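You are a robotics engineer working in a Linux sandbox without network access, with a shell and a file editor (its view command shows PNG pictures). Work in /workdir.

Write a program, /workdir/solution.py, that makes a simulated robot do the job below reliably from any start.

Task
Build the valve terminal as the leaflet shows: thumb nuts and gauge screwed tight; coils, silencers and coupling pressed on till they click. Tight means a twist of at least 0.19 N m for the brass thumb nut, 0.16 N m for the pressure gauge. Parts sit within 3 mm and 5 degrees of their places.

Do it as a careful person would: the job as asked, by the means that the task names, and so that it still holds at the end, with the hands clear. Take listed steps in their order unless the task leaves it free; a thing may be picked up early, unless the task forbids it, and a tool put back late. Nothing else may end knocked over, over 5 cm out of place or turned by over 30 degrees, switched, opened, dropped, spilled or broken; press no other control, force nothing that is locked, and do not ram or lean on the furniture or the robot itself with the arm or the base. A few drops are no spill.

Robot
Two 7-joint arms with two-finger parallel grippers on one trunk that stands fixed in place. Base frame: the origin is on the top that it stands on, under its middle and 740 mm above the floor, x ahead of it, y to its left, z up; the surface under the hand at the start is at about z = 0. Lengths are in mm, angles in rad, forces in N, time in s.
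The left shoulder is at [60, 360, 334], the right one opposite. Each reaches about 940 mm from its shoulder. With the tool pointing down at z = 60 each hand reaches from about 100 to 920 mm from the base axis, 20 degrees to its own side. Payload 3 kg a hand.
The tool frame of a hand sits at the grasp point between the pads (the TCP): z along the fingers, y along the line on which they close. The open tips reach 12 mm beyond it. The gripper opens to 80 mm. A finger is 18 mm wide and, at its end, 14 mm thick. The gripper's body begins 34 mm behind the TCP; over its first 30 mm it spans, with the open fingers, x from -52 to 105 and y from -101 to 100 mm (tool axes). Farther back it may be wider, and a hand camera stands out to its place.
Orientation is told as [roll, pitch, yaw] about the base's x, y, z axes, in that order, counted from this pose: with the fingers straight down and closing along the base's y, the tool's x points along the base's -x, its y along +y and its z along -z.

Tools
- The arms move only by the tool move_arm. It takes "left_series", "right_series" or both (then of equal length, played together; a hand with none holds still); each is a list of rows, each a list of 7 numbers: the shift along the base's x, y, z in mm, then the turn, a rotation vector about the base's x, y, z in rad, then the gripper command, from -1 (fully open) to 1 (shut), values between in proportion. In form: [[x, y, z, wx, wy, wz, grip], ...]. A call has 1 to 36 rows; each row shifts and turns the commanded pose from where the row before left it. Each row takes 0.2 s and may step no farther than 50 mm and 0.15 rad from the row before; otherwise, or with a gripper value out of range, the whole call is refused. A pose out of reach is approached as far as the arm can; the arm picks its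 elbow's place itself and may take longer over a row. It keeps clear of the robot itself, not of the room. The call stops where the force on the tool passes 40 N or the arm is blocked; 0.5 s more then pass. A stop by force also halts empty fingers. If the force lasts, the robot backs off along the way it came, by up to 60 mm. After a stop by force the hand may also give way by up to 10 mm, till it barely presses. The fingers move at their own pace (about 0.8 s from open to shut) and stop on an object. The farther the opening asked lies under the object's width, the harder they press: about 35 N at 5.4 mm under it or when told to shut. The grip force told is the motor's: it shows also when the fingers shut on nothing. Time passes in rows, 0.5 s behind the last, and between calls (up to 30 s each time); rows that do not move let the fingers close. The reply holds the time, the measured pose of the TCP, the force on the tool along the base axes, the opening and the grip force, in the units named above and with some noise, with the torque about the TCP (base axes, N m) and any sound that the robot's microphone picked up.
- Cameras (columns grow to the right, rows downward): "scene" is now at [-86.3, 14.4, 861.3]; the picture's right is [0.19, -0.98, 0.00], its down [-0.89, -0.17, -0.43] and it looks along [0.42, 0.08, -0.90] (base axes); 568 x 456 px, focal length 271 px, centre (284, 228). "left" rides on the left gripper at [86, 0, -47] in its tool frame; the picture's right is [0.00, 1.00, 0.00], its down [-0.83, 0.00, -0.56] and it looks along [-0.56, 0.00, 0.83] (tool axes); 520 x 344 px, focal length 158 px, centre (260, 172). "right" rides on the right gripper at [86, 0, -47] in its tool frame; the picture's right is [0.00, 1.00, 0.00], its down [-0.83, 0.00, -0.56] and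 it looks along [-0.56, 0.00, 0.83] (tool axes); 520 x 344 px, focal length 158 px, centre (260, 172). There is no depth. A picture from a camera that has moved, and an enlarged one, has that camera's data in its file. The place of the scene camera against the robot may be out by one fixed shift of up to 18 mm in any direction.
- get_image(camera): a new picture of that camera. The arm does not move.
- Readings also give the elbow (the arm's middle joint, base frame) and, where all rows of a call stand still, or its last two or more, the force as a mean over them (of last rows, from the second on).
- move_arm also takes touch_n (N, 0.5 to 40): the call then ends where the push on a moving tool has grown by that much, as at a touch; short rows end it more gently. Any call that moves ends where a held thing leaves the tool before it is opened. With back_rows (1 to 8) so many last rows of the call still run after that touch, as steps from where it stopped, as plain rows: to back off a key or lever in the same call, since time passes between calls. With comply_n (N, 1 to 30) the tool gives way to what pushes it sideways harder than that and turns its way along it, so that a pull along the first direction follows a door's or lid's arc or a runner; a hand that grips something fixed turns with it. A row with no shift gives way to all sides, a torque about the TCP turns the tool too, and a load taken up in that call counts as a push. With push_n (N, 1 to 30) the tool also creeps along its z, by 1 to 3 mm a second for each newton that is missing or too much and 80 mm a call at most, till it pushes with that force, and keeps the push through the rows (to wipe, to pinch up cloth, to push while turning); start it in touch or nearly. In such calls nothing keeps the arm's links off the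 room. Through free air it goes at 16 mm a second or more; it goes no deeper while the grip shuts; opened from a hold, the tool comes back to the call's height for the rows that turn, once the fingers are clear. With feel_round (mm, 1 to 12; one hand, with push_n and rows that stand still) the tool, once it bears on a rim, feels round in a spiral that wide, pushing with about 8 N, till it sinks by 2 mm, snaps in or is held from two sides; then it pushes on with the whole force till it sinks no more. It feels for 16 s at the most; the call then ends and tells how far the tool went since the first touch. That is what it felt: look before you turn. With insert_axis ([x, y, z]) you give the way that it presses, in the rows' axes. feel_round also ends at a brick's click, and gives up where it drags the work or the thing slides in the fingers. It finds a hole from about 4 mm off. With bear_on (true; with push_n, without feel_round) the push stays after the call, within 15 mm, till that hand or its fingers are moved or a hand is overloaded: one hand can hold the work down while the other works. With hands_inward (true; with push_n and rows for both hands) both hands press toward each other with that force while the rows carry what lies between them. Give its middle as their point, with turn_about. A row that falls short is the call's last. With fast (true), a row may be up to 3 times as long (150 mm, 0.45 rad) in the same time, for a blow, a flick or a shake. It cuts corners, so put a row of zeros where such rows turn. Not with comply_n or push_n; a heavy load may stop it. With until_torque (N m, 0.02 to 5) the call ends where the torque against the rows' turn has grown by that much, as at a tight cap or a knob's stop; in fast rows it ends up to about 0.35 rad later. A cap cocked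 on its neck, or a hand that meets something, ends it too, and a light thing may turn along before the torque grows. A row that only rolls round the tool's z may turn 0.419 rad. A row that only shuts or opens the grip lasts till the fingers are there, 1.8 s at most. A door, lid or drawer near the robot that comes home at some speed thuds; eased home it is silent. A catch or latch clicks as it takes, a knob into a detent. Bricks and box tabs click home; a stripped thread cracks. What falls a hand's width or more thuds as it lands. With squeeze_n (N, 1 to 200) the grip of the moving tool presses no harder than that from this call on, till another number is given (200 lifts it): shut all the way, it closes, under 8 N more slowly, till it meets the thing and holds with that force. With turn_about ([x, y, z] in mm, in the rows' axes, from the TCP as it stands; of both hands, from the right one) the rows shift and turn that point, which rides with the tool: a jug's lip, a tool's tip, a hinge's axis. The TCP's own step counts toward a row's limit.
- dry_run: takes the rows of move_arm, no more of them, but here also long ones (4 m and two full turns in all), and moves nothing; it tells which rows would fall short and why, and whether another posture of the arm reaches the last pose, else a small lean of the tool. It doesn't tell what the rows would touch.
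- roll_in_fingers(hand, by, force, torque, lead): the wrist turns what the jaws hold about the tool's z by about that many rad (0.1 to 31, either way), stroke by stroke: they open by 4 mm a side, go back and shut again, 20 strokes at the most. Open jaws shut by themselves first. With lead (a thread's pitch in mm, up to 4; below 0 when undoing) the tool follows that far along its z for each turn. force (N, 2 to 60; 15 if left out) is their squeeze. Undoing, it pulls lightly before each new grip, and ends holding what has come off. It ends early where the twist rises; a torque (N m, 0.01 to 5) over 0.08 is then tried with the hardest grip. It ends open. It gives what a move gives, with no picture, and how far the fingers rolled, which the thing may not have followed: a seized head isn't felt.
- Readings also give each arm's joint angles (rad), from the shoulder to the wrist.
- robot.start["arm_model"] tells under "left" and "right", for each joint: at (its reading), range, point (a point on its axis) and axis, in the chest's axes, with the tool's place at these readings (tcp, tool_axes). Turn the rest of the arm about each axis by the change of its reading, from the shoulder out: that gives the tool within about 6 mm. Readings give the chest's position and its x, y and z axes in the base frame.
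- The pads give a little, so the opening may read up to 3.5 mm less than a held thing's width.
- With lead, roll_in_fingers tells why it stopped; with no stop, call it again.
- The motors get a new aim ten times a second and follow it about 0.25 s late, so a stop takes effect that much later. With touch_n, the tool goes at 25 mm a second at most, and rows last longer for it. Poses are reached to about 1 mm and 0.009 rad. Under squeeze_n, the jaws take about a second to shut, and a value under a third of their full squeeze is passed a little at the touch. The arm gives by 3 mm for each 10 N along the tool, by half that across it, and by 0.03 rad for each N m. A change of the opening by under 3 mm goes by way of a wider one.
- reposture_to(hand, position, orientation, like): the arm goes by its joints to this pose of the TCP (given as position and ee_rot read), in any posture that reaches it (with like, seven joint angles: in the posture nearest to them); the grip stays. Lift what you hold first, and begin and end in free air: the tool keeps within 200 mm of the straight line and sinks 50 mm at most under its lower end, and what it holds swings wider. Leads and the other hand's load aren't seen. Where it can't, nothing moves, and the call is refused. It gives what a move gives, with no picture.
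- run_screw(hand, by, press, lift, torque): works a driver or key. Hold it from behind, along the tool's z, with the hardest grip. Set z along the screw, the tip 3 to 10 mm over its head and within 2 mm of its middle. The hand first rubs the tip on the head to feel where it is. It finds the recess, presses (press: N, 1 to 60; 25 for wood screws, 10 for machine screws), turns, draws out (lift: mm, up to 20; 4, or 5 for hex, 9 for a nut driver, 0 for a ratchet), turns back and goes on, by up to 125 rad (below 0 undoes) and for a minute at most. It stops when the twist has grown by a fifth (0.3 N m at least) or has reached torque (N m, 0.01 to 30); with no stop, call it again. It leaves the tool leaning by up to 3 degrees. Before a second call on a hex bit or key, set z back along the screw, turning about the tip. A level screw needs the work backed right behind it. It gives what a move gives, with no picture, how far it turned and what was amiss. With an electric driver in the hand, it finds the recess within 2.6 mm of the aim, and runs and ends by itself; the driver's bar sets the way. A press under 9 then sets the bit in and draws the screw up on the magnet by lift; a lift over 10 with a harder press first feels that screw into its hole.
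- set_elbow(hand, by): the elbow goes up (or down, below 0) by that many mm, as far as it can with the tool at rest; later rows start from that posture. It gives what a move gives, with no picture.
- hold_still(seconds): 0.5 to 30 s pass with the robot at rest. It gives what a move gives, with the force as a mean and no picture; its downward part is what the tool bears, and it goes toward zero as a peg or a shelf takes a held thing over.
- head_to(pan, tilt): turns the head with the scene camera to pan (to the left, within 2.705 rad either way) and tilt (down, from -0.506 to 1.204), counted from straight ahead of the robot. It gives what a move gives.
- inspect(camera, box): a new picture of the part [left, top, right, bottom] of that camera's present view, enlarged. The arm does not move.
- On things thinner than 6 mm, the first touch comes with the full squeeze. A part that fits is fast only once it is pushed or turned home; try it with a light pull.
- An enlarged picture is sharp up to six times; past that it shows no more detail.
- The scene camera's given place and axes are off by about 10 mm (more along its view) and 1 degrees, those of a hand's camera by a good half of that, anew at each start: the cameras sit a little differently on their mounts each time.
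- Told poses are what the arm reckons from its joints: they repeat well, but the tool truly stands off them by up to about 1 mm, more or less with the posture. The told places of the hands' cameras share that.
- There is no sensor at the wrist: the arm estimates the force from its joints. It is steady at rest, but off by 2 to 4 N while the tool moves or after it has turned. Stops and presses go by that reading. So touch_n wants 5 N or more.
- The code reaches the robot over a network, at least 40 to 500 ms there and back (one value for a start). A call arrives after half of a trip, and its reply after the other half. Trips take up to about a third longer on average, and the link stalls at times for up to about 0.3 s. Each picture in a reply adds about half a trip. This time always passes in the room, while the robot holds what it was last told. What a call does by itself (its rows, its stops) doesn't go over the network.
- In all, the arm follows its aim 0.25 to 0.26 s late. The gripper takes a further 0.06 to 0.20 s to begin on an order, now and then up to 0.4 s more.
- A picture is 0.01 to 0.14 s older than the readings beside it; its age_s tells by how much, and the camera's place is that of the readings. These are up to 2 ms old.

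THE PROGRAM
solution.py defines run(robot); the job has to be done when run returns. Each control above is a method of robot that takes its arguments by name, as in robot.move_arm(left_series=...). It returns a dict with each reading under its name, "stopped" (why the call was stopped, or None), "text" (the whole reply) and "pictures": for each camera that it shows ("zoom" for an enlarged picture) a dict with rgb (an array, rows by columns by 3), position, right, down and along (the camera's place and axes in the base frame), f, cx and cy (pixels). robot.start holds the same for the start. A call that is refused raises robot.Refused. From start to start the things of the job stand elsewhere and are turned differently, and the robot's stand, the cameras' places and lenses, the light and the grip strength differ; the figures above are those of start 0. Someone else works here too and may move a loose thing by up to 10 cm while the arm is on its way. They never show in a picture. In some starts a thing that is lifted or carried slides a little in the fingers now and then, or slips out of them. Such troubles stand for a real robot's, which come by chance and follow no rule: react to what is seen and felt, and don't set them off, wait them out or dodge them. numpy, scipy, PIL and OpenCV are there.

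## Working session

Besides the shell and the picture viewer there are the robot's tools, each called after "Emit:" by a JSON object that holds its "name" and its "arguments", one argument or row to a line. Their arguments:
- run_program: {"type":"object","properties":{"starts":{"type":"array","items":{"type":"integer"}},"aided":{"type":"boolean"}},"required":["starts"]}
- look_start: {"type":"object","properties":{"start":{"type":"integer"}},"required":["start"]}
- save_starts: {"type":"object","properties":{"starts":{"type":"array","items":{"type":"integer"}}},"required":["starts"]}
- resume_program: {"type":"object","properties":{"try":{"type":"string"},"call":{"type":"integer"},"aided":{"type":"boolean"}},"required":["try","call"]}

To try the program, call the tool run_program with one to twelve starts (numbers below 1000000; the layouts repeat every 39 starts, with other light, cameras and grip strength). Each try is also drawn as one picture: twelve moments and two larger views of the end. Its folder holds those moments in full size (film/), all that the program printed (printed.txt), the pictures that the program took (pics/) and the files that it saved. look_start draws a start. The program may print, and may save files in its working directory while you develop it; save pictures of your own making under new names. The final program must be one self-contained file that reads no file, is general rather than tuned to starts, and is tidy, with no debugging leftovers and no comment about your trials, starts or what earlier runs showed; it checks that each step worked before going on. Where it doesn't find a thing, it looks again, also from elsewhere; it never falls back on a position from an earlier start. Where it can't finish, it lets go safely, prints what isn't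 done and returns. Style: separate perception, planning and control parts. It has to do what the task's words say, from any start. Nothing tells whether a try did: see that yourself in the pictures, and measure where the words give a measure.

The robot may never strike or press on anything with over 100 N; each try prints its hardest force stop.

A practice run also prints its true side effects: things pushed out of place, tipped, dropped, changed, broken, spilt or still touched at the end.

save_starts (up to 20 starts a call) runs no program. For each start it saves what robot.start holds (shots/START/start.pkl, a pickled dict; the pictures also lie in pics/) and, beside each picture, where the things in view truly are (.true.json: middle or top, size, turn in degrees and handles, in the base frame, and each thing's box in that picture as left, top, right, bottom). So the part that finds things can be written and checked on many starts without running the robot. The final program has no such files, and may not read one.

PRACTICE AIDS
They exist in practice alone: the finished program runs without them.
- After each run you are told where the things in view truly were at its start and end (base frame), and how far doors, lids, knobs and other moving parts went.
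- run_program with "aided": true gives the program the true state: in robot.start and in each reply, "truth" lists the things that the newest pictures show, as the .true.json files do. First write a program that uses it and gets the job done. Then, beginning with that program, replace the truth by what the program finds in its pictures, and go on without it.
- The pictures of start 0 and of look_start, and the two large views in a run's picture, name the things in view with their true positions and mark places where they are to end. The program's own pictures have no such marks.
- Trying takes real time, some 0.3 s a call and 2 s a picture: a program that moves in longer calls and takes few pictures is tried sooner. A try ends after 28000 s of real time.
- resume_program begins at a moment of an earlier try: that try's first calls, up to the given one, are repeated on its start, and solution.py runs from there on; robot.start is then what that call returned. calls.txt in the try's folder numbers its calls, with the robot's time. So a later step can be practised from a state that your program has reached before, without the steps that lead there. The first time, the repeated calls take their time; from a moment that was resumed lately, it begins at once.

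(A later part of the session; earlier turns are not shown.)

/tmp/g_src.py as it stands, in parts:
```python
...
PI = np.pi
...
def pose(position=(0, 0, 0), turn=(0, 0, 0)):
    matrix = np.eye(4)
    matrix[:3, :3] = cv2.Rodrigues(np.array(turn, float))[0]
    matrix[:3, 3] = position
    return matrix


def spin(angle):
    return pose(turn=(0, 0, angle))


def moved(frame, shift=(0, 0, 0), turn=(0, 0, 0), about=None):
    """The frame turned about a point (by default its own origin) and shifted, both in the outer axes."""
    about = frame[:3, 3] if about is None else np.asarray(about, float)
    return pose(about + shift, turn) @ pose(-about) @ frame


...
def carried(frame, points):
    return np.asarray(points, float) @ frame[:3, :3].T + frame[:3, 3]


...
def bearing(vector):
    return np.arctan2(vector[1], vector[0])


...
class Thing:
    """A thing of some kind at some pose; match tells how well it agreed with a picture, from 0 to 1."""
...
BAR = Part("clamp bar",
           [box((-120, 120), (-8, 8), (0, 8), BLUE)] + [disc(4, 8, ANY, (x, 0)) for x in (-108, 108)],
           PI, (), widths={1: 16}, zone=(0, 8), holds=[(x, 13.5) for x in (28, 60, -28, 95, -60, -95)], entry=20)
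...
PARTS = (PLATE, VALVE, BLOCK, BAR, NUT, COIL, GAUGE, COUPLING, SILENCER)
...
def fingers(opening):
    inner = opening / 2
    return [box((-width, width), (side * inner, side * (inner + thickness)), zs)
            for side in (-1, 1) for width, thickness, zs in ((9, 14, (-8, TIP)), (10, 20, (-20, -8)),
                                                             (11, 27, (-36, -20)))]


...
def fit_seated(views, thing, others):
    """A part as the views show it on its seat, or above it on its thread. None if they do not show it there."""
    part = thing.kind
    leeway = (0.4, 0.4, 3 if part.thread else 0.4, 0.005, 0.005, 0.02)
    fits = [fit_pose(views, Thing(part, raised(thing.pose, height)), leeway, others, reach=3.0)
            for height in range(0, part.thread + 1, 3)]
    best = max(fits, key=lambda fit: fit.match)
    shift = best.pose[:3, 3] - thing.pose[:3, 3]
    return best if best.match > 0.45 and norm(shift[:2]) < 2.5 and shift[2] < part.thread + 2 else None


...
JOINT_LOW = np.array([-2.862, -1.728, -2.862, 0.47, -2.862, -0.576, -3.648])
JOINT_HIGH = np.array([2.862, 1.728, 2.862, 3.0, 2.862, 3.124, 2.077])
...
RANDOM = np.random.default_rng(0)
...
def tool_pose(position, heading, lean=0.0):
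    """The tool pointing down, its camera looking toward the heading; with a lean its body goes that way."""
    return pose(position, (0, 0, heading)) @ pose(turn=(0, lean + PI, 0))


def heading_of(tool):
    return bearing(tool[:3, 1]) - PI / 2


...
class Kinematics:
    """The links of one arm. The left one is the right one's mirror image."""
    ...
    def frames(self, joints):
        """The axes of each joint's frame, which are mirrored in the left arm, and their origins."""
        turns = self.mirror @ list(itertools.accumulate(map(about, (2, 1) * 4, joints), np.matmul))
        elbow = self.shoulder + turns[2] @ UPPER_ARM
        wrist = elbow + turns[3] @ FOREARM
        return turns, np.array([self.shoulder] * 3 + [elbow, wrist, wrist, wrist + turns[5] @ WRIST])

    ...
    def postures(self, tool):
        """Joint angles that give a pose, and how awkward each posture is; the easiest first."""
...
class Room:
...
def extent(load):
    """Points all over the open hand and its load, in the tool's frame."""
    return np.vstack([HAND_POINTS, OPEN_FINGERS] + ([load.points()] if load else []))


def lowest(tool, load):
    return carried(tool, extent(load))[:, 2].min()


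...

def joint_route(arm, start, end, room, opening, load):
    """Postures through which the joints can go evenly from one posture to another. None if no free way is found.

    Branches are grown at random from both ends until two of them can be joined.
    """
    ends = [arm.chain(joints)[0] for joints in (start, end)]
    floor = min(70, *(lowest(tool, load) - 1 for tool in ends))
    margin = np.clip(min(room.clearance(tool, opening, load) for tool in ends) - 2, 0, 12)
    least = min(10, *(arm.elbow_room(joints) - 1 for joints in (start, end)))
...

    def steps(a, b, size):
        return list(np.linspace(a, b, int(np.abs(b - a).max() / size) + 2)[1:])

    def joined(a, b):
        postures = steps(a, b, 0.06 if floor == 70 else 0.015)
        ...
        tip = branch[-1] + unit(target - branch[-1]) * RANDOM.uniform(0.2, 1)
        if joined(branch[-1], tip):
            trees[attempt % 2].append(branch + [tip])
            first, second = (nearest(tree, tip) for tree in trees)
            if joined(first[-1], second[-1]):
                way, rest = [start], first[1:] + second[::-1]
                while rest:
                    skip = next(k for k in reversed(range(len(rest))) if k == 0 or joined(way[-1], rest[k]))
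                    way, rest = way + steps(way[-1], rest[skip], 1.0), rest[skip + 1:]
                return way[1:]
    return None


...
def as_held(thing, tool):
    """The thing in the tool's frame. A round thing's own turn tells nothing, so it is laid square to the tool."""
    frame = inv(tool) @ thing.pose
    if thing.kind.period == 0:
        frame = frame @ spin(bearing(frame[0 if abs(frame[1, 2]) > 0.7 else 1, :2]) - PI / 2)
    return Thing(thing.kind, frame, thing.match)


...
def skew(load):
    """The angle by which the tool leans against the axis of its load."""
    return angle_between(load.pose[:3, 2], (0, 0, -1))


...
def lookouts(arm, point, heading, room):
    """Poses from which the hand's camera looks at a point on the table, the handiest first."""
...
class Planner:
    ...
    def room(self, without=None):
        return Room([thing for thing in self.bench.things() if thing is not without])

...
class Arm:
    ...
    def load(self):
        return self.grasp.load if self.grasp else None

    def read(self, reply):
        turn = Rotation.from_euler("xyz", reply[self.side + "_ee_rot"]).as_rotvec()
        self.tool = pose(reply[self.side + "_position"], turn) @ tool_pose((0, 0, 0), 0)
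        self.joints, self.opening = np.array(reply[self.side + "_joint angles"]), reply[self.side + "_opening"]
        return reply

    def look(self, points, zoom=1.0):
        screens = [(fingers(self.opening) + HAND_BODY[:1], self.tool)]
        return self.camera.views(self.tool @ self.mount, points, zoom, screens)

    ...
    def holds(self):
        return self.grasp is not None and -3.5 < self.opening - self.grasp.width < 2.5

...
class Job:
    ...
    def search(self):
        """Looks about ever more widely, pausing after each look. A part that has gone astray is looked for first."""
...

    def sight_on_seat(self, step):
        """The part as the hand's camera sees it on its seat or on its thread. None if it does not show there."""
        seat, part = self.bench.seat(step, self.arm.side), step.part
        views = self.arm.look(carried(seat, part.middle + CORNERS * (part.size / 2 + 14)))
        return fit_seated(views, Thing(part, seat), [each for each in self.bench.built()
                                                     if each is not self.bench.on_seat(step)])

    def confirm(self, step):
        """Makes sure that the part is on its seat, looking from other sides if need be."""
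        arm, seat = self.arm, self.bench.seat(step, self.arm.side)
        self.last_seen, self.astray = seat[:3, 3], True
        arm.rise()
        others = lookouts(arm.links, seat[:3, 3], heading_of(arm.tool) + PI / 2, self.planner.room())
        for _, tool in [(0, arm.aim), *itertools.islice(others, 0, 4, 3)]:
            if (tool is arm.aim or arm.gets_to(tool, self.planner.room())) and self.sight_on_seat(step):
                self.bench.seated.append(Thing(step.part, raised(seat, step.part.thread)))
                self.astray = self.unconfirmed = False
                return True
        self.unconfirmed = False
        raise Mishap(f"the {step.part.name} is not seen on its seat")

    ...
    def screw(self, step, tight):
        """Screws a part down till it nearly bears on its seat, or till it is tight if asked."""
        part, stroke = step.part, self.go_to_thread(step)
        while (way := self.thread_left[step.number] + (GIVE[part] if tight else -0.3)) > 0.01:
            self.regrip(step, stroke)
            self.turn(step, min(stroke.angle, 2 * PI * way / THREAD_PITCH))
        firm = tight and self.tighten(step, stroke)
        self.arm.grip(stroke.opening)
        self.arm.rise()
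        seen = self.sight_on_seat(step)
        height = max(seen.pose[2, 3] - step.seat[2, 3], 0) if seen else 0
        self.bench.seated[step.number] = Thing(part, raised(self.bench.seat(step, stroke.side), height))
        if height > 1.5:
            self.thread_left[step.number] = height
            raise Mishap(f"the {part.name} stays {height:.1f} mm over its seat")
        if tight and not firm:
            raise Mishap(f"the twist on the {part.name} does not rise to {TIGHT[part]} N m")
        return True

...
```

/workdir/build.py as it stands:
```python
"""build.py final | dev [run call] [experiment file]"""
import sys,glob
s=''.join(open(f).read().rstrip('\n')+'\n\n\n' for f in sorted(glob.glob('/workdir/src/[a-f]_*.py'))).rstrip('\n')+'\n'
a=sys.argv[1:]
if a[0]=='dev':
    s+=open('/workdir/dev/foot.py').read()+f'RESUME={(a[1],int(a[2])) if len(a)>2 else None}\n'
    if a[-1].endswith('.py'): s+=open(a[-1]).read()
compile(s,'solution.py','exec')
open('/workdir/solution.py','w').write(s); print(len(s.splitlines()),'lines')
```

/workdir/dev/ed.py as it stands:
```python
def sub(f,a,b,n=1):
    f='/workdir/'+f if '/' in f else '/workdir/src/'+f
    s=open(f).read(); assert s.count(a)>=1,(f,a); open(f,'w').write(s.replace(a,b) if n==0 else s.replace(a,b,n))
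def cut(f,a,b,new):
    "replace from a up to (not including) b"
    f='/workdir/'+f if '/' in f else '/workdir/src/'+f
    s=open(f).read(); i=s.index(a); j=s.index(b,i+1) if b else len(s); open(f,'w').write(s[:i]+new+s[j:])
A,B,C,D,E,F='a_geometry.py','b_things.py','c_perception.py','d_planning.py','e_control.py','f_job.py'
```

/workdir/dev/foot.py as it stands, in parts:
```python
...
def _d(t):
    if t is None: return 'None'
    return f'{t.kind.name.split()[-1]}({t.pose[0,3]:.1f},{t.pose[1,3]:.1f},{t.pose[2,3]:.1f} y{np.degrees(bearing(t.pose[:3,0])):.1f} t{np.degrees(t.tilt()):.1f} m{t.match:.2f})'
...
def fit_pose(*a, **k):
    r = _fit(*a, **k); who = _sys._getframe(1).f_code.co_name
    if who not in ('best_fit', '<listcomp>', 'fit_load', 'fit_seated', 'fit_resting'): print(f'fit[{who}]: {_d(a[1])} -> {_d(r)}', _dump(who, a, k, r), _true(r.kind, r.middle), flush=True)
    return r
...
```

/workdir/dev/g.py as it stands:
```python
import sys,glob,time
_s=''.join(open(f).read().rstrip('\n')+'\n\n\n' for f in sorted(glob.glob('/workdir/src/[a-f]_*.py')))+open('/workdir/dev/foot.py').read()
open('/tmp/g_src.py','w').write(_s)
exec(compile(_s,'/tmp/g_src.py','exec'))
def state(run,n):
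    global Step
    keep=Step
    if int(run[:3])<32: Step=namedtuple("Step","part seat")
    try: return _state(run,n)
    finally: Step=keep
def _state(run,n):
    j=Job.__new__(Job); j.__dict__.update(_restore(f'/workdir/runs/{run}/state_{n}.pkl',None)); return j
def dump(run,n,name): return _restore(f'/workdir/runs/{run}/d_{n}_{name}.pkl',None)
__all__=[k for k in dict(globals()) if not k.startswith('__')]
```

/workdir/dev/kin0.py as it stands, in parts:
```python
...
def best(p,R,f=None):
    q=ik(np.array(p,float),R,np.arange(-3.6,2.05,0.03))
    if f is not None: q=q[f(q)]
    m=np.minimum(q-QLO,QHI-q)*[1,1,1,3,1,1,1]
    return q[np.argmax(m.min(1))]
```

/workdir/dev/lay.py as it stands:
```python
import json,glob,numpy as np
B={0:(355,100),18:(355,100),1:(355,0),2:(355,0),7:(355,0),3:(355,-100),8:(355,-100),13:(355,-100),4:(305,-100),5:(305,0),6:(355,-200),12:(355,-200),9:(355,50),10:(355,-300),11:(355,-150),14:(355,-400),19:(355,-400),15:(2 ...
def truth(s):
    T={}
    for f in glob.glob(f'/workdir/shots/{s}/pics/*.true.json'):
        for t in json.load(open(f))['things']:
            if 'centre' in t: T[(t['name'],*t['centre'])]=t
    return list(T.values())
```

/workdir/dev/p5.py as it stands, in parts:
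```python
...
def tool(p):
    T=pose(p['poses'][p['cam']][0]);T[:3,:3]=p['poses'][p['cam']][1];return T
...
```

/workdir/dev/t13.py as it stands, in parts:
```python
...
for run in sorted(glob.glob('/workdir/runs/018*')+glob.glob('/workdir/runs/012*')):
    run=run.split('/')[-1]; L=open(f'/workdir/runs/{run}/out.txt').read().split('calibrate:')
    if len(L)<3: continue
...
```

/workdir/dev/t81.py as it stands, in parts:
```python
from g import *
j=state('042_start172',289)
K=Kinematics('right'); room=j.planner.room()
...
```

```bash
cd /workdir/dev && export OMP_NUM_THREADS=1 OPENBLAS_NUM_THREADS=1 && sed -n 1,110p foot.py | grep -n "dump\|def " | head -40; cat > t91.py <<'E'
from g import *
import re,os
def near(run,pat):
    L=open(f'/workdir/runs/{run}/out.txt').read().splitlines(); out=[]
    for i,l in enumerate(L):
        if re.search(pat,l):
            k=i
            while not L[k].startswith('  #'): k-=1
            out.append(int(L[k].split()[0][1:]))
    return out
for run in ('042_start172','045_start27'):
    n=near(run,'^fit_seated.*None')[0]
    ns=sorted(int(f.split('_')[-2]) for f in glob.glob(f'/workdir/runs/{run}/d_*_seated.pkl')); m=ns[ns.index(n)+1]
    a,b=dump(run,n,'seated'),dump(run,m,'seated')
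    views=a[0]+b[0]; thing,others=a[1],a[2]
    for vs in (a[0],b[0],views):
      for yl in (0.02,0.005):
        f=fit_pose(vs,thing,(0.4,0.4,0.4,0.005,0.005,yl),others,reach=3.0); print(run,len(vs),yl,_d(f))
for run in ('043_start25','043_start54','045_start91','045_start27','036_start49','042_start23','037_start44','037_start46','042_start172','043_start26','036_start40'):
    n=near(run,r'^fit_load: bar\(-9')[0]
    try: views,tool,load=dump(run,n,'load')[:3]
    except Exception as e: print(run,'no dump'); continue
    expected,kind=tool@load.pose,load.kind
    freedom = dict(axes=spin(bearing(tool[:3, 1]))[:3, :3], pivot=np.clip(carried(inv(load.pose), (0, 0, 4)), kind.corners.min(0), kind.corners.max(0)))
    out=[]
    for a in (0,0.04,0.08,0.12,0.16,0.2):
        sw=tool@moved(load.pose,turn=(0,-a*np.sign(load.middle[0]),0),about=(0,0,8))
        f=fit_pose(views,Thing(kind,sw),(0.12,0.35,0.5,0.012,0.001,0.004),**freedom)
        l=Thing(kind,inv(tool)@f.pose); out.append('%.1f°/z%.1f m%.2f'%(np.degrees(skew(l)),l.pose[2,3]-load.pose[2,3],f.match))
    print(run,' | '.join(out))
E
python t91.py
```

```text
5:def _d(t):
8:def _t(T):
11:    def __init__(s, r, n=0): s._r, s.n, s.start, s.Refused, s.t, s.truth = r, n, r.start, r.Refused, 0, None
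13:    def __getattr__(s, name):
16:        def g(**k):
33:def _wrap(owner, name, show):
35:    def g(*a, **k):
39:_wrap(Bench, 'take_stock', lambda r, *a: _dump('stock', *a) + ' '.join(_d(t) for t in r))
41:def _true(kind, p):
46:_wrap(globals(), 'fit_load', lambda r, v, t, l: _dump('load', v, t, l) + f'{_d(l)} -> {_d(r)} ' + _true(l.kind, carried(t, r.middle)))
50:_wrap(globals(), 'fit_seated', lambda r, v, t, o: _dump('seated', v, t, o) + f'{_d(t)} -> {_d(r)} ' + _true(t.kind, t.middle))
51:_wrap(globals(), 'fit_resting', lambda r, v, t, o: _dump('resting', v, t, o) + f'{_d(t)} -> {_d(r)} ' + _true(t.kind, r.middle))
55:def fit_pose(*a, **k):
57:    if who not in ('best_fit', '<listcomp>', 'fit_load', 'fit_seated', 'fit_resting'): print(f'fit[{who}]: {_d(a[1])} -> {_d(r)}', _dump(who, a, k, r), _true(r.kind, r.middle), flush=True)
60:    def persistent_id(s, o):
65:    def reducer_override(s, o):
68:def _v(s, *a): _vi(s, *a); s._args = a
71:def _dump(name, *a):
73:    with open(f'd_{_R[0].n}_{name}.pkl', 'wb') as f: _Pickler(f).dump(a)
75:def _restore(path, robot):
77:        def persistent_load(s, n): return robot if n == 'robot' else globals()[n]
80:def _p(s, action, *a):
83:    with open(f'state_{s.robot.n}.pkl', 'wb') as f: _Pickler(f).dump(s.__dict__)
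88:def run(robot):
92:        def init(s, r):Traceback (most recent call last):
  File "/workdir/dev/t91.py", line 18, in <module>
    f=fit_pose(vs,thing,(0.4,0.4,0.4,0.005,0.005,yl),others,reach=3.0); print(run,len(vs),yl,_d(f))
  File "/tmp/g_src.py", line 2354, in fit_pose
    if who not in ('best_fit', '<listcomp>', 'fit_load', 'fit_seated', 'fit_resting'): print(f'fit[{who}]: {_d(a[1])} -> {_d(r)}', _dump(who, a, k, r), _true(r.kind, r.middle), flush=True)
                                                                                                                                                        ~~~~~^^^^^^^^^^^^^^^^^^
  File "/tmp/g_src.py", line 2339, in _true
    T = [t for t in (_R[0].truth or []) if 'centre' in t and kind.name.split()[-1] in t['name']]
                     ^^^^^^^^^^^
AttributeError: 'NoneType' object has no attribute 'truth'
```

```bash
cd /workdir/dev && export OMP_NUM_THREADS=1 OPENBLAS_NUM_THREADS=1 && sed -n 53,56p foot.py; sed -i 's/f=fit_pose(/f=_fp(/' t91.py; python t91.py 2>&1 | tail -30
```

```text
_wrap(Planner, 'stroke', lambda r, *a: f'{r.side} {_t(r.tool)} o{r.opening} a{r.angle:.1f} c{r.cost:.1f}' if r else 'None')
_fit = fit_pose
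def fit_pose(*a, **k):
    r = _fit(*a, **k); who = _sys._getframe(1).f_code.co_name
Traceback (most recent call last):
  File "/workdir/dev/t91.py", line 18, in <module>
    f=_fp(vs,thing,(0.4,0.4,0.4,0.005,0.005,yl),others,reach=3.0); print(run,len(vs),yl,_d(f))
      ^^^
NameError: name '_fp' is not defined. Did you mean: '_p'?
```

```bash
cd /workdir/dev && export OMP_NUM_THREADS=1 OPENBLAS_NUM_THREADS=1 && sed -i 's/f=_fp(/f=_fit(/' t91.py; python t91.py 2>&1 | tail -30
```

```text
042_start172 1 0.02 coil(319.3,-114.7,60.0 y0.0 t0.1 m0.41)
042_start172 1 0.005 coil(319.3,-114.7,60.0 y0.0 t0.1 m0.41)
042_start172 1 0.02 coil(319.7,-115.4,60.1 y0.0 t0.1 m0.75)
042_start172 1 0.005 coil(319.7,-115.4,60.1 y0.0 t0.1 m0.75)
042_start172 2 0.02 coil(319.3,-114.9,59.5 y0.0 t0.1 m0.60)
042_start172 2 0.005 coil(319.3,-114.9,59.5 y0.0 t0.1 m0.60)
045_start27 1 0.02 bar(238.0,-150.4,59.9 y89.5 t0.2 m0.38)
045_start27 1 0.005 bar(238.1,-150.5,60.0 y89.7 t0.3 m0.37)
045_start27 1 0.02 bar(239.0,-151.0,59.5 y89.2 t0.1 m0.79)
045_start27 1 0.005 bar(239.3,-151.1,59.3 y89.6 t0.0 m0.84)
045_start27 2 0.02 bar(239.2,-150.7,59.1 y89.7 t0.2 m0.53)
045_start27 2 0.005 bar(239.2,-150.7,59.1 y89.7 t0.2 m0.53)
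043_start25 0.4°/z0.2 m0.87 | 2.1°/z3.4 m0.90 | 4.4°/z7.5 m0.84 | 6.5°/z11.3 m0.69 | 8.7°/z15.2 m0.61 | 11.3°/z19.0 m0.28
043_start54 0.1°/z0.2 m0.63 | 2.2°/z3.9 m0.69 | 4.3°/z7.8 m0.79 | 6.2°/z11.2 m0.74 | 8.6°/z14.9 m0.35 | 10.9°/z18.0 m0.27
045_start91 0.6°/z-0.1 m0.79 | 2.7°/z3.6 m0.81 | 4.8°/z7.7 m0.91 | 6.9°/z11.4 m0.78 | 8.7°/z14.5 m0.70 | 10.4°/z17.4 m0.61
045_start27 0.4°/z0.1 m0.09 | 2.1°/z3.8 m0.04 | 4.9°/z7.4 m0.24 | 6.9°/z11.2 m0.26 | 8.9°/z14.9 m0.31 | 13.6°/z23.6 m0.65
036_start49 3.0°/z4.4 m0.94 | 3.0°/z4.4 m0.94 | 3.1°/z4.4 m0.95 | 3.1°/z4.4 m0.96 | 3.7°/z5.3 m0.83 | 7.9°/z13.1 m0.61
042_start23 0.7°/z1.6 m0.51 | 2.5°/z4.9 m0.60 | 3.9°/z7.4 m0.65 | 5.6°/z9.9 m0.47 | 8.7°/z13.8 m0.10 | 11.7°/z18.8 m0.18
037_start44 0.8°/z1.7 m0.53 | 2.6°/z4.5 m0.62 | 4.2°/z7.3 m0.59 | 5.7°/z10.1 m0.47 | 7.8°/z13.3 m0.29 | 10.9°/z17.9 m0.15
037_start46 0.4°/z1.5 m0.50 | 2.1°/z4.6 m0.52 | 3.8°/z7.6 m0.51 | 5.6°/z10.5 m0.34 | 8.4°/z14.0 m0.11 | 11.1°/z18.7 m0.14
042_start172 0.0°/z0.0 m0.59 | 2.1°/z3.8 m0.60 | 4.3°/z7.8 m0.57 | 6.5°/z11.3 m0.37 | 8.9°/z14.8 m0.23 | 11.4°/z18.5 m0.13
043_start26 0.3°/z0.0 m0.61 | 3.0°/z5.1 m0.71 | 4.6°/z8.1 m0.68 | 6.3°/z11.0 m0.66 | 8.0°/z14.0 m0.51 | 10.4°/z17.1 m0.31
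036_start40 1.4°/z1.3 m0.92 | 2.4°/z3.0 m0.90 | 4.6°/z7.0 m0.75 | 7.2°/z11.8 m0.54 | 7.5°/z12.4 m0.49 | 7.6°/z12.4 m0.50
```

```bash
cd /workdir && grep -h "^fit_seated" runs/04[0-5]*/out.txt runs/03[5-9]*/out.txt | grep -v None | sed -E 's/.*-> ([a-z]+)\(.* m([0-9.]+)\).*/\1 \2/' | awk '{b=int($2*20)*5; c[$1" "b]++} END{for(k in c) print k, c[k]}' | sort -k1,1 -k2,2n | awk '{a[$1]=a[$1]" "$2":"$3} END{for(k in a) print k, a[k]}'; sed -n 505,522p runs/045_start27/out.txt | grep "reposture\|#404" | cut -c1-330
```

```text
gauge  70:5 75:11 80:15 85:28 90:20 95:5 100:3
nut  45:1 50:1 55:1 65:2 75:1 80:6 85:37 90:102 95:128 100:2
block  95:23 100:24
plate  95:69 100:122
coupling  85:11 90:25 95:3 100:4
silencer  60:1 65:1 70:3 75:3 80:7 85:8 90:41 95:18 100:3
valve  75:1 80:4 85:15 90:59 95:60 100:2
coil  50:1 55:1 70:2 75:3 80:1 85:8 90:57 95:57 100:1
bar  75:1 85:1 90:20 95:25
  #398 t695 reposture_to {hand: right, position: [488.42, -463.23, 271.64], orientation: [-0.13, 0.33, 2.75], like: [0.59, -0.56, -0.93, 2.71, -0.69, 0.52, -2.56]} [488.4, -463.5, 272.2] [-0.134, 0.333, 2.75] F [-1.7, -2.4, -3.1] T 0.02 o 15.8 q [0.6, -0.6, -0.9, 2.7, -0.7, 0.5, -2.6]
  #399 t696 reposture_to {hand: right, position: [514.02, -315.29, 432.95], orientation: [-0.5, 0.49, 2.33], like: [0.38, -0.66, -0.28, 2.66, -0.45, 0.47, -2.04]} [513.9, -315.1, 433.3] [-0.501, 0.487, 2.333] F [-2.5, -1.7, -2.6] T 0.06 o 15.8 q [0.4, -0.7, -0.3, 2.7, -0.5, 0.5, -2.0]
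  #400 t699 reposture_to {hand: right, position: [455.05, -212.29, 181.2], orientation: [0.34, 0.14, -2.8], like: [-0.26, -0.16, 0.69, 2.69, -0.51, 0.53, -2.58]} [454.9, -212.2, 181.0] [0.335, 0.145, -2.812] F [-1.2, -1.0, -0.8] T 0.05 o 15.8 q [-0.2, -0.2, 0.7, 2.7, -0.5, 0.5, -2.6]
  #401 t701 reposture_to {hand: right, position: [295.56, -60.47, 132.96], orientation: [-0.05, -0.03, -1.86], like: [-0.89, 0.34, 1.67, 2.73, -0.58, 0.59, -3.12]} [296.3, -60.6, 133.5] [-0.049, -0.03, -1.841] F [2.8, -3.1, -3.6] T 0.5 o 16.1 q [-0.9, 0.4, 1.6, 2.7, -0.7, 0.6, -3.1]
  #402 t702 reposture_to {hand: right, position: [238.69, -55.89, 116.73], orientation: [0.0, 0.01, -1.57], like: [-0.85, 0.34, 1.7, 2.83, -0.78, 0.48, -3.13]} [239.5, -56.3, 116.8] [0.002, 0.005, -1.564] F [2.8, 0.4, -0.3] T 0.44 o 15.8 q [-0.8, 0.4, 1.7, 2.8, -0.8, 0.5, -3.1]
  #404 t703  {right: 1} [238.4, -55.4, 116.7] [-0.003, 0.005, -1.571] F [2.9, -1.4, -1.6] T 0.53 o 16.1 q 
```

```bash
cd /workdir/dev && rm -rf src_045 && cp -r ../src src_045 && cat > e90.py <<'E'
from ed import *
sub(D,'''def lowest(tool, load):
    return carried(tool, extent(load))[:, 2].min()
''','''def droop(load):
    """How far the end of a long load may come to hang down in the fingers."""
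    return 0.22 * max(norm(carried(load.pose, load.kind.corners), axis=1).max() - 70, 0) if load else 0


def lowest(tool, load):
    return carried(tool, extent(load))[:, 2].min() - droop(load)
''')
sub(D,'''                    way, rest = way + steps(way[-1], rest[skip], 1.0), rest[skip + 1:]
                return way[1:]
''','''                    way, rest = way + steps(way[-1], rest[skip], 1.0), rest[skip + 1:]
                return (tautened(arm, way, joined) if load else way)[1:]
''')
sub(D,'''    def steps(a, b, size):
        return list(np.linspace(a, b, int(np.abs(b - a).max() / size) + 2)[1:])

''','')
sub(D,'''def joint_route(arm,''','''def steps(start, end, size):
    """Even steps from one posture to another, in which no joint turns farther than the size."""
    return list(np.linspace(start, end, int(np.abs(end - start).max() / size) + 2)[1:])


def tautened(arm, way, joined):
    """A way through postures, changed by trial so that a load is carried low, straight and not for long."""
    line = np.linspace(*(arm.frames(joints)[1][6] for joints in (way[0], way[-1])), 20)

    def hazard(postures):
        places = [arm.frames(joints)[1][6] for a, b in zip(postures, postures[1:]) for joints in ((a + b) / 2, b)]
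        times = np.repeat(0.2 + np.abs(np.diff(postures, axis=0)).max(1), 2)
        return times @ (1 + (cdist(places, line).min(1) / 80) ** 2)

    for _ in range(300):
        first, last = sorted(RANDOM.choice(len(way), 2, replace=False))
        piece = way[first:last + 1]
        middle = RANDOM.dirichlet(np.ones(len(piece))) @ piece + RANDOM.normal(0, RANDOM.uniform(0, 0.25), 7)
        other = steps(piece[0], np.clip(middle, JOINT_LOW + 0.12, JOINT_HIGH - 0.12), 1.0) * (RANDOM.random() > 0.1)
        other = [piece[0], *other, *steps((other or piece[:1])[-1], piece[-1], 1.0)]
        if hazard(other) < hazard(piece) - 0.3 and all(map(joined, other, other[1:])):
            way = way[:first] + other + way[last + 1:]
    return way


def joint_route(arm,''')
sub(C,'''    return best if best.match > 0.45 and norm(shift[:2]) < 2.5 and shift[2] < part.thread + 2 else None''',
'''    clear = best.match > (0.65 if part.period else 0.45)
    return best if clear and norm(shift[:2]) < 2.5 and shift[2] < part.thread + 2 else None''')
sub(F,'''    def sight_on_seat(self, step):
        """The part as the hand's camera sees it on its seat or on its thread. None if it does not show there."""
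        seat, part = self.bench.seat(step, self.arm.side), step.part
        views = self.arm.look(''','''    def sight_on_seat(self, step, views):
        """Adds a look at the seat to the views. Gives the part as they all show it there or on its thread, or None."""
        seat, part = self.bench.seat(step, self.arm.side), step.part
        views += self.arm.look(''')
sub(F,'''        others = lookouts(arm.links, seat[:3, 3], heading_of(arm.tool) + PI / 2, self.planner.room())
''','''        views, others = [], lookouts(arm.links, seat[:3, 3], heading_of(arm.tool) + PI / 2, self.planner.room())
''')
sub(F,"and self.sight_on_seat(step):","and self.sight_on_seat(step, views):")
sub(F,"seen = self.sight_on_seat(step)","seen = self.sight_on_seat(step, [])")
E
python e90.py; cat > t92.py <<'E'
from g import *
import g,re
def cases():
    for f in sorted(glob.glob('/workdir/runs/04[35]*/out.txt')):
        L=open(f).read().splitlines(); held=None; pts=[]; q=None; st=None
        for i,l in enumerate(L):
            if l.startswith('=='): 
                m=re.search(r'call (\d+)',l); st=int(m.group(1))
            if l.startswith('fit[fetch]'): held=l.split()[1].split('(')[0]; pts=[]
            if l.startswith(('fit_seated','plan:','take_stock')): held=None
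            if held and l.startswith('  #') and 'reposture_to' in l:
                if 'REFUSED' in l: continue
                if not pts: pts=[q]
                pts.append(np.array(eval(re.search(r"like: (\[[^]]*\])",l).group(1)))); side='right' if 'hand: right' in l else 'left'
            elif l.startswith('  #') and pts:
                yield f.split('/')[3],st,held,side,pts; pts=[]
            m=re.search(r' q (\[[^]]*\])',l)
            if m and l.startswith('  #'): q=np.array(eval(m.group(1)))
def stray(arm,way):
    line=np.linspace(*(arm.frames(j)[1][6] for j in (way[0],way[-1])),20)
    P=np.array([arm.frames(j)[1][6] for a,b in zip(way,way[1:]) for j in steps(a,b,0.2)])
    return 'n%d stray %d z %d y %d..%d x %d..%d'%(len(way)-1,cdist(P,line).min(1).max(),P[:,2].max(),P[:,1].min(),P[:,1].max(),P[:,0].min(),P[:,0].max()),cdist(P,line).min(1).max()
for run,st,held,side,pts in cases():
    arm=Kinematics(side)
    if not held or stray(arm,pts)[1]<260: continue
    j=state(run,st); kind=[p for p in PARTS if p.name.endswith(held)][0]
    load=as_held(Thing(kind,pose()),tool_pose((95 if kind is BAR else 0,0,kind.holds[0][1]),PI*(kind is BAR)))
    t=time.time(); way=joint_route(arm,pts[0],pts[-1],j.planner.room(),30,load)
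    print(run,held,side,'was',stray(arm,pts)[0],'| now',way and stray(arm,[pts[0]]+way)[0],'%.0fs'%(time.time()-t),flush=True)
E
export OMP_NUM_THREADS=1 OPENBLAS_NUM_THREADS=1; timeout 560 python t92.py
```

```text
043_start211 plate right was n5 stray 487 z 602 y -495..272 x 313..632 | now n5 stray 204 z 298 y -486..277 x 232..571 4s
043_start211 plate right was n7 stray 260 z 298 y -505..-58 x 303..606 | now n5 stray 83 z 163 y -465..-72 x 303..520 8s
043_start211 bar right was n7 stray 453 z 456 y -556..47 x 290..603 | now None 4s
043_start26 coupling right was n5 stray 305 z 237 y -616..-172 x 199..472 | now n5 stray 164 z 132 y -540..-167 x 205..435 3s
043_start26 silencer right was n5 stray 284 z 200 y -753..-287 x 130..476 | now n5 stray 231 z 183 y -672..-289 x 109..440 4s
043_start27 valve right was n5 stray 644 z 323 y -881..-114 x -451..466 | now None 32s
043_start27 bar right was n5 stray 320 z 350 y -540..120 x 240..536 | now n5 stray 100 z 165 y -534..-47 x 240..384 17s
043_start54 block right was n4 stray 463 z 524 y -729..203 x 147..628 | now None 22s
043_start54 block right was n5 stray 480 z 549 y -453..-119 x 255..576 | now n4 stray 53 z 149 y -492..-172 x 255..483 6s
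043_start54 bar right was n7 stray 328 z 428 y -711..38 x 239..569 | now n4 stray 339 z 251 y -679..-48 x 239..497 19s
043_start54 coupling right was n6 stray 325 z 427 y -523..3 x 146..410 | now n7 stray 195 z 146 y -533..-120 x 145..337 61s
045_start121 plate right was n3 stray 322 z 341 y -706..244 x 318..590 | now n4 stray 64 z 155 y -706..229 x 278..405 4s
045_start160 plate right was n5 stray 264 z 299 y -722..258 x 267..562 | now n3 stray 74 z 150 y -533..215 x 282..562 4s
045_start27 block left was n7 stray 722 z 411 y 55..877 x -288..553 | now None 16s
045_start27 bar right was n5 stray 362 z 432 y -549..-56 x 238..516 | now n5 stray 109 z 146 y -502..-23 x 238..418 14s
045_start27 nut left was n4 stray 335 z 168 y -252..-54 x 208..510 | now None 6s
045_start45 gauge right was n4 stray 360 z 206 y -712..-214 x 285..577 | now n4 stray 156 z 136 y -560..-224 x 285..558 3s
045_start66 block right was n4 stray 465 z 418 y -679..215 x 66..621 | now None 20s
045_start66 block right was n6 stray 375 z 386 y -549..-172 x 253..595 | now n4 stray 61 z 123 y -562..-172 x 253..469 4s
045_start66 valve left was n5 stray 680 z 623 y -121..282 x -295..390 | now None 19s
045_start83 valve left was n5 stray 574 z 483 y 20..636 x 308..514 | now None 28s
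045_start83 block left was n6 stray 298 z 431 y -259..420 x 272..575 | now n4 stray 119 z 160 y -243..367 x 328..558 3s
045_start93 plate left was n8 stray 384 z 326 y -130..250 x 200..519 | now n6 stray 33 z 141 y -130..80 x 165..282 1s
045_start93 block right was n7 stray 403 z 426 y -516..177 x 95..565 | now None 23s
045_start93 block right was n7 stray 348 z 322 y -517..-50 x 252..612 | now n4 stray 42 z 126 y -516..-174 x 252..467 1s
045_start93 bar right was n7 stray 336 z 350 y -662..101 x 123..549 | now None 16s
045_start93 gauge right was n7 stray 341 z 222 y -530..150 x 163..392 | now n9 stray 412 z 335 y -553..-1 x 176..548 33s
045_start93 coupling right was n7 stray 548 z 495 y -571..-120 x 119..553 | now n7 stray 185 z 152 y -549..-120 x 96..322 40s
```

```bash
cd /workdir/dev; export OMP_NUM_THREADS=1 OPENBLAS_NUM_THREADS=1; timeout 570 python k.py 043_start54 043_start211 2>&1 | cut -c1-170 | tail -30; cd .. && python build.py dev; awk 'length>120{print FILENAME": "FNR}' src/*.py
```

```text
   missing pressure gauge
   missing hose coupling
trying again: the right arm finds no way to [ 188. -240.  144.]
trying again: the right arm finds no way to [ 188. -240.  144.]
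15 (255, -150) {'right': 5, 'left': 5} t947 cpu140 (52.6, 'silencer') {'rep': 139, 'setdown': 4, 'swap': 5}
   missing pressure gauge
16 (305, -50) {'right': 5, 'left': 5} t881 cpu109 (23.8, 'valve coil') {'rep': 84, 'swap': 4, 'setdown': 5}
2422 lines
```

Emit:
{"name": "run_program", "arguments": {
  "starts": [27,121,132,133,99,103,126],
  "aided": true
}}

```text
start 27: the program ran to its end; ended at 1558 s after 889 calls; force stops 1, the hardest at 40 N; side effects: none; picture: runs/046_start27/film.png
truly, at the start (base frame, mm): seal plate middle [179.0, 54.0, 12.0], turned -81.0 degrees; solenoid valve middle [448.0, 197.0, 26.0], turned 107.0 degrees; seal plate middle [174.0, 106.0, 12.0], turned -94.0 degrees; solenoid valve middle [285.0, 165.0, 26.0], turned 108.0 degrees; seal plate middle [175.0, 168.0, 12.0], turned -89.0 degrees; blanking block middle [11.0, 188.0, 14.0], turned 49.0 degrees; seal plate middle [185.0, 224.0, 12.0], turned -89.0 degrees; solenoid valve middle [-27.0, -121.0, 26.0], turned 167.0 degrees; clamp bar middle [274.0, -560.0, 4.0], turned 180.0 degrees; brass thumb nut middle [65.0, -240.0, 8.0], turned -119.0 degrees; brass thumb nut middle [120.0, -258.0, 8.0], turned 93.0 degrees; valve coil middle [391.0, 266.0, 14.0], turned -164.0 degrees; valve coil middle [258.0, 90.0, 14.0], turned 77.0 degrees; valve coil middle [424.0, -98.0, 14.0], turned 19.0 degrees; pressure gauge middle [414.0, -414.0, 17.0], turned 114.0 degrees; silencer middle [393.0, -339.0, 23.0], turned 54.0 degrees
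truly, at the end (base frame, mm): solenoid valve middle [255.0, -128.0, 58.0], turned -90.0 degrees; solenoid valve middle [255.0, -84.0, 58.0], turned -90.0 degrees; blanking block middle [255.0, -172.0, 46.0], turned 90.0 degrees; solenoid valve middle [255.0, -216.0, 57.0], turned -90.0 degrees; clamp bar middle [239.0, -150.0, 64.0], turned -90.0 degrees; brass thumb nut middle [239.0, -258.0, 75.0], turned 161.0 degrees; brass thumb nut middle [239.0, -42.0, 76.0], turned -102.0 degrees; valve coil middle [269.0, -128.0, 74.0], turned 143.0 degrees; valve coil middle [269.0, -216.0, 74.0], turned 122.0 degrees; valve coil middle [269.0, -84.0, 74.0], turned 35.0 degrees; pressure gauge middle [187.0, -180.0, 38.0], turned -51.0 degrees; silencer middle [187.0, -240.0, 39.0], turned -92.0 degrees; silencer middle [187.0, -60.0, 39.0], turned 115.0 degrees; hose coupling middle [187.0, -120.0, 33.0], turned -139.0 degrees

start 121: the program ran to its end; ended at 1442 s after 876 calls; force stops 0; side effects: none; picture: runs/046_start121/film.png
truly, at the start (base frame, mm): seal plate middle [235.0, 102.0, 12.0], turned -91.0 degrees; solenoid valve middle [497.0, 207.0, 26.0], turned 179.0 degrees; seal plate middle [229.0, 146.0, 12.0], turned -93.0 degrees; solenoid valve middle [337.0, 269.0, 26.0], turned -52.0 degrees; seal plate middle [225.0, 215.0, 12.0], turned -88.0 degrees; blanking block middle [318.0, 135.0, 14.0], turned -87.0 degrees; seal plate middle [230.0, 266.0, 12.0], turned -90.0 degrees; solenoid valve middle [390.0, 86.0, 26.0], turned -175.0 degrees; clamp bar middle [404.0, -295.0, 4.0], turned -94.0 degrees; brass thumb nut middle [42.0, -241.0, 8.0], turned -73.0 degrees; brass thumb nut middle [382.0, -120.0,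 8.0], turned -122.0 degrees; valve coil middle [369.0, 3.0, 14.0], turned -121.0 degrees; valve coil middle [114.0, 62.0, 14.0], turned -169.0 degrees; valve coil middle [454.0, -200.0, 14.0], turned -163.0 degrees; pressure gauge middle [331.0, -299.0, 17.0], turned -59.0 degrees; silencer middle [274.0, -338.0, 23.0], turned -46.0 degrees
truly, at the end (base frame, mm): solenoid valve middle [305.0, -34.0, 57.0], turned -90.0 degrees; seal plate middle [305.0, -122.0, 30.0], turned 90.0 degrees; solenoid valve middle [305.0, -166.0, 57.0], turned -90.0 degrees; blanking block middle [305.0, -122.0, 46.0], turned -90.0 degrees; seal plate middle [305.0, -166.0, 30.0], turned -90.0 degrees; solenoid valve middle [305.0, -78.0, 57.0], turned -90.0 degrees; clamp bar middle [289.0, -100.0, 64.0], turned 90.0 degrees; brass thumb nut middle [289.0, -208.0, 75.0], turned -87.0 degrees; brass thumb nut middle [289.0, 8.0, 75.0], turned -6.0 degrees; valve coil middle [319.0, -34.0, 74.0], turned 59.0 degrees; valve coil middle [319.0, -166.0, 74.0], turned -63.0 degrees; valve coil middle [319.0, -78.0, 74.0], turned 158.0 degrees; pressure gauge middle [237.0, -130.0, 38.0], turned 107.0 degrees; silencer middle [237.0, -10.0, 39.0], turned 113.0 degrees; silencer middle [237.0, -190.0, 39.0], turned -31.0 degrees

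start 132: the program ran to its end; ended at 1826 s after 981 calls; force stops 2, the hardest at 40 N; side effects: none; picture: runs/046_start132/film.png
truly, at the start (base frame, mm): seal plate middle [179.0, 42.0, 12.0], turned -104.0 degrees; solenoid valve middle [293.0, 41.0, 26.0], turned -79.0 degrees; seal plate middle [178.0, 102.0, 12.0], turned -81.0 degrees; solenoid valve middle [378.0, -99.0, 26.0], turned -18.0 degrees; seal plate middle [188.0, 171.0, 12.0], turned -88.0 degrees; blanking block middle [37.0, 189.0, 14.0], turned 38.0 degrees; seal plate middle [180.0, 216.0, 12.0], turned -90.0 degrees; solenoid valve middle [368.0, 299.0, 26.0], turned -71.0 degrees; clamp bar middle [450.0, -386.0, 4.0], turned 172.0 degrees; brass thumb nut middle [141.0, -135.0, 8.0], turned -156.0 degrees; brass thumb nut middle [233.0, -330.0, 8.0], turned 135.0 degrees; valve coil middle [357.0, -10.0, 14.0], turned 85.0 degrees; valve coil middle [370.0, -197.0, 14.0], turned 89.0 degrees; valve coil middle [332.0, 107.0, 14.0], turned -97.0 degrees; pressure gauge middle [220.0, -556.0, 17.0], turned 120.0 degrees; silencer middle [278.0, -450.0, 23.0], turned -143.0 degrees
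truly, at the end (base frame, mm): solenoid valve middle [255.0, -84.0, 57.0], turned -90.0 degrees; solenoid valve middle [255.0, -128.0, 57.0], turned -90.0 degrees; blanking block middle [255.0, -172.0, 46.0], turned 90.0 degrees; solenoid valve middle [255.0, -216.0, 57.0], turned -90.0 degrees; clamp bar middle [239.0, -150.0, 64.0], turned -90.0 degrees; brass thumb nut middle [239.0, -42.0, 75.0], turned 33.0 degrees; brass thumb nut middle [239.0, -258.0, 75.0], turned 164.0 degrees; valve coil middle [269.0, -84.0, 74.0], turned 101.0 degrees; valve coil middle [269.0, -216.0, 74.0], turned 105.0 degrees; valve coil middle [269.0, -128.0, 74.0], turned -110.0 degrees; pressure gauge middle [187.0, -180.0, 38.0], turned -135.0 degrees; silencer middle [187.0, -60.0, 39.0], turned -53.0 degrees; silencer middle [187.0, -240.0, 39.0], turned 85.0 degrees; hose coupling middle [187.0, -120.0, 34.0], turned -111.0 degrees

start 133: the program ran to its end; ended at 1352 s after 779 calls; force stops 2, the hardest at 40 N; side effects: none; picture: runs/046_start133/film.png
truly, at the start (base frame, mm): seal plate middle [224.0, 154.0, 12.0], turned -88.0 degrees; solenoid valve middle [385.0, -41.0, 26.0], turned 77.0 degrees; seal plate middle [229.0, 212.0, 12.0], turned -82.0 degrees; solenoid valve middle [100.0, -4.0, 26.0], turned -79.0 degrees; seal plate middle [232.0, 271.0, 12.0], turned -94.0 degrees; blanking block middle [-6.0, 157.0, 14.0], turned -65.0 degrees; seal plate middle [223.0, 315.0, 12.0], turned -94.0 degrees; solenoid valve middle [325.0, 166.0, 26.0], turned 128.0 degrees; clamp bar middle [367.0, -365.0, 4.0], turned 144.0 degrees; brass thumb nut middle [394.0, -149.0, 8.0], turned -174.0 degrees; brass thumb nut middle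 [78.0, -207.0, 8.0], turned 84.0 degrees; valve coil middle [459.0, 232.0, 14.0], turned 168.0 degrees; valve coil middle [42.0, 215.0, 14.0], turned 13.0 degrees; valve coil middle [117.0, 75.0, 14.0], turned -153.0 degrees; silencer middle [393.0, -225.0, 23.0], turned 166.0 degrees; hose coupling middle [448.0, -81.0, 17.0], turned 47.0 degrees
truly, at the end (base frame, mm): solenoid valve middle [305.0, -28.0, 57.0], turned -90.0 degrees; solenoid valve middle [305.0, -116.0, 57.0], turned -90.0 degrees; seal plate middle [305.0, -72.0, 30.0], turned 90.0 degrees; blanking block middle [305.0, -72.0, 46.0], turned -90.0 degrees; seal plate middle [305.0, -116.0, 30.0], turned -90.0 degrees; solenoid valve middle [305.0, 16.0, 58.0], turned -90.0 degrees; clamp bar middle [290.0, -50.0, 64.0], turned 90.0 degrees; brass thumb nut middle [289.0, 58.0, 75.0], turned -59.0 degrees; brass thumb nut middle [289.0, -158.0, 75.0], turned 115.0 degrees; valve coil middle [319.0, 16.0, 74.0], turned -177.0 degrees; valve coil middle [319.0, -116.0, 74.0], turned 74.0 degrees; valve coil middle [319.0, -28.0, 74.0], turned -154.0 degrees; pressure gauge middle [237.0, -80.0, 38.0], turned 44.0 degrees; silencer middle [237.0, -140.0, 39.0], turned -162.0 degrees; silencer middle [237.0, 40.0, 39.0], turned 173.0 degrees; hose coupling middle [237.0, -20.0, 33.0], turned 32.0 degrees

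start 99: the program ran to its end; ended at 1931 s after 1005 calls; force stops 1, the hardest at 40 N; side effects: none; picture: runs/046_start99/film.png
truly, at the start (base frame, mm): seal plate middle [281.0, -198.0, 12.0], turned -87.0 degrees; solenoid valve middle [120.0, -47.0, 26.0], turned -157.0 degrees; seal plate middle [280.0, -146.0, 12.0], turned -90.0 degrees; seal plate middle [281.0, -78.0, 12.0], turned -89.0 degrees; blanking block middle [442.0, -192.0, 14.0], turned 166.0 degrees; seal plate middle [280.0, -34.0, 12.0], turned -90.0 degrees; solenoid valve middle [163.0, -150.0, 26.0], turned -128.0 degrees; clamp bar middle [428.0, -599.0, 4.0], turned 92.0 degrees; brass thumb nut middle [350.0, -862.0, 8.0], turned 105.0 degrees; brass thumb nut middle [241.0, -424.0, 8.0], turned -130.0 degrees; valve coil middle [402.0, -59.0, 14.0], turned 42.0 degrees; valve coil middle [501.0, -407.0, 14.0], turned 164.0 degrees; valve coil middle [227.0, -335.0, 14.0], turned -119.0 degrees; pressure gauge middle [339.0, -653.0, 17.0], turned -170.0 degrees; silencer middle [382.0, -738.0, 23.0], turned -179.0 degrees; cylinder cap middle [430.0, 115.0, 7.0], turned -90.0 degrees
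truly, at the end (base frame, mm): solenoid valve middle [355.0, -378.0, 57.0], turned -90.0 degrees; seal plate middle [355.0, -466.0, 30.0], turned -91.0 degrees; solenoid valve middle [355.0, -466.0, 57.0], turned -90.0 degrees; blanking block middle [355.0, -422.0, 46.0], turned 90.0 degrees; solenoid valve middle [355.0, -334.0, 57.0], turned -90.0 degrees; clamp bar middle [339.0, -400.0, 64.0], turned 90.0 degrees; brass thumb nut middle [339.0, -292.0, 75.0], turned -49.0 degrees; brass thumb nut middle [339.0, -508.0, 75.0], turned 178.0 degrees; valve coil middle [369.0, -334.0, 74.0], turned -4.0 degrees; valve coil middle [369.0, -466.0, 74.0], turned 179.0 degrees; valve coil middle [369.0, -378.0, 74.0], turned 59.0 degrees; pressure gauge middle [287.0, -430.0, 38.0], turned 77.0 degrees; silencer middle [287.0, -490.0, 39.0], turned 108.0 degrees; silencer middle [287.0, -310.0, 39.0], turned 25.0 degrees; hose coupling middle [287.0, -370.0, 33.0], turned -166.0 degrees

start 103: the program ran to its end; ended at 1412 s after 794 calls; force stops 0; side effects: none; picture: runs/046_start103/film.png
truly, at the start (base frame, mm): seal plate middle [280.0, 98.0, 12.0], turned -90.0 degrees; solenoid valve middle [116.0, 173.0, 26.0], turned -96.0 degrees; seal plate middle [277.0, 151.0, 12.0], turned -92.0 degrees; solenoid valve middle [357.0, 187.0, 26.0], turned -152.0 degrees; seal plate middle [287.0, 200.0, 12.0], turned -91.0 degrees; blanking block middle [476.0, 164.0, 14.0], turned -174.0 degrees; seal plate middle [289.0, 270.0, 12.0], turned -92.0 degrees; solenoid valve middle [405.0, 100.0, 26.0], turned -57.0 degrees; clamp bar middle [476.0, -192.0, 4.0], turned -68.0 degrees; brass thumb nut middle [546.0, -356.0, 8.0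], turned 129.0 degrees; brass thumb nut middle [458.0, -408.0, 8.0], turned 1.0 degrees; valve coil middle [428.0, 8.0, 14.0], turned -118.0 degrees; valve coil middle [484.0, 235.0, 14.0], turned -119.0 degrees; valve coil middle [217.0, 288.0, 14.0], turned 108.0 degrees; pressure gauge middle [365.0, -364.0, 17.0], turned 77.0 degrees; silencer middle [219.0, -235.0, 23.0], turned -94.0 degrees
truly, at the end (base frame, mm): solenoid valve middle [355.0, -166.0, 57.0], turned -90.0 degrees; solenoid valve middle [355.0, -78.0, 57.0], turned -90.0 degrees; seal plate middle [355.0, -166.0, 30.0], turned -90.0 degrees; blanking block middle [355.0, -122.0, 46.0], turned -90.0 degrees; solenoid valve middle [355.0, -34.0, 57.0], turned -90.0 degrees; clamp bar middle [339.0, -99.0, 64.0], turned -90.0 degrees; brass thumb nut middle [339.0, 8.0, 75.0], turned 74.0 degrees; brass thumb nut middle [339.0, -208.0, 75.0], turned -6.0 degrees; valve coil middle [369.0, -78.0, 74.0], turned 17.0 degrees; valve coil middle [369.0, -34.0, 74.0], turned -104.0 degrees; valve coil middle [369.0, -166.0, 74.0], turned -13.0 degrees; pressure gauge middle [287.0, -130.0, 38.0], turned 130.0 degrees; silencer middle [287.0, -190.0, 39.0], turned -26.0 degrees

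start 126: the program ran to its end; ended at 1334 s after 790 calls; force stops 0; side effects: none; picture: runs/046_start126/film.png
truly, at the start (base frame, mm): seal plate middle [284.0, 250.0, 12.0], turned -97.0 degrees; solenoid valve middle [182.0, 68.0, 26.0], turned 161.0 degrees; seal plate middle [280.0, 310.0, 12.0], turned -75.0 degrees; solenoid valve middle [449.0, 412.0, 26.0], turned 95.0 degrees; seal plate middle [280.0, 360.0, 12.0], turned -90.0 degrees; blanking block middle [204.0, 302.0, 14.0], turned 36.0 degrees; seal plate middle [280.0, 416.0, 12.0], turned -90.0 degrees; solenoid valve middle [194.0, 186.0, 26.0], turned -99.0 degrees; clamp bar middle [390.0, -258.0, 4.0], turned -72.0 degrees; brass thumb nut middle [455.0, 226.0, 8.0], turned 42.0 degrees; brass thumb nut middle [169.0, -271.0, 8.0], turned -135.0 degrees; valve coil middle [384.0, 463.0, 14.0], turned -128.0 degrees; valve coil middle [424.0, 348.0, 14.0], turned -82.0 degrees; pressure gauge middle [123.0, -67.0, 17.0], turned -15.0 degrees; silencer middle [422.0, -87.0, 9.0], turned 91.0 degrees; silencer middle [485.0, -89.0, 23.0], turned -144.0 degrees
truly, at the end (base frame, mm): seal plate middle [355.0, 116.0, 30.0], turned 89.0 degrees; solenoid valve middle [355.0, 116.0, 57.0], turned -90.0 degrees; seal plate middle [355.0, -16.0, 30.0], turned -90.0 degrees; solenoid valve middle [355.0, -16.0, 57.0], turned -90.0 degrees; seal plate middle [355.0, 72.0, 30.0], turned -90.0 degrees; blanking block middle [355.0, 28.0, 46.0], turned 90.0 degrees; seal plate middle [355.0, 28.0, 30.0], turned 90.0 degrees; solenoid valve middle [355.0, 72.0, 57.0], turned -90.0 degrees; clamp bar middle [339.0, 50.0, 64.0], turned -90.0 degrees; brass thumb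 nut middle [339.0, 158.0, 75.0], turned -28.0 degrees; brass thumb nut middle [339.0, -58.0, 75.0], turned 131.0 degrees; valve coil middle [369.0, 72.0, 74.0], turned 173.0 degrees; valve coil middle [369.0, -16.0, 74.0], turned 135.0 degrees; valve coil middle [369.0, 116.0, 74.0], turned -82.0 degrees; pressure gauge middle [287.0, 20.0, 38.0], turned 37.0 degrees; silencer middle [287.0, -40.0, 39.0], turned -107.0 degrees
```

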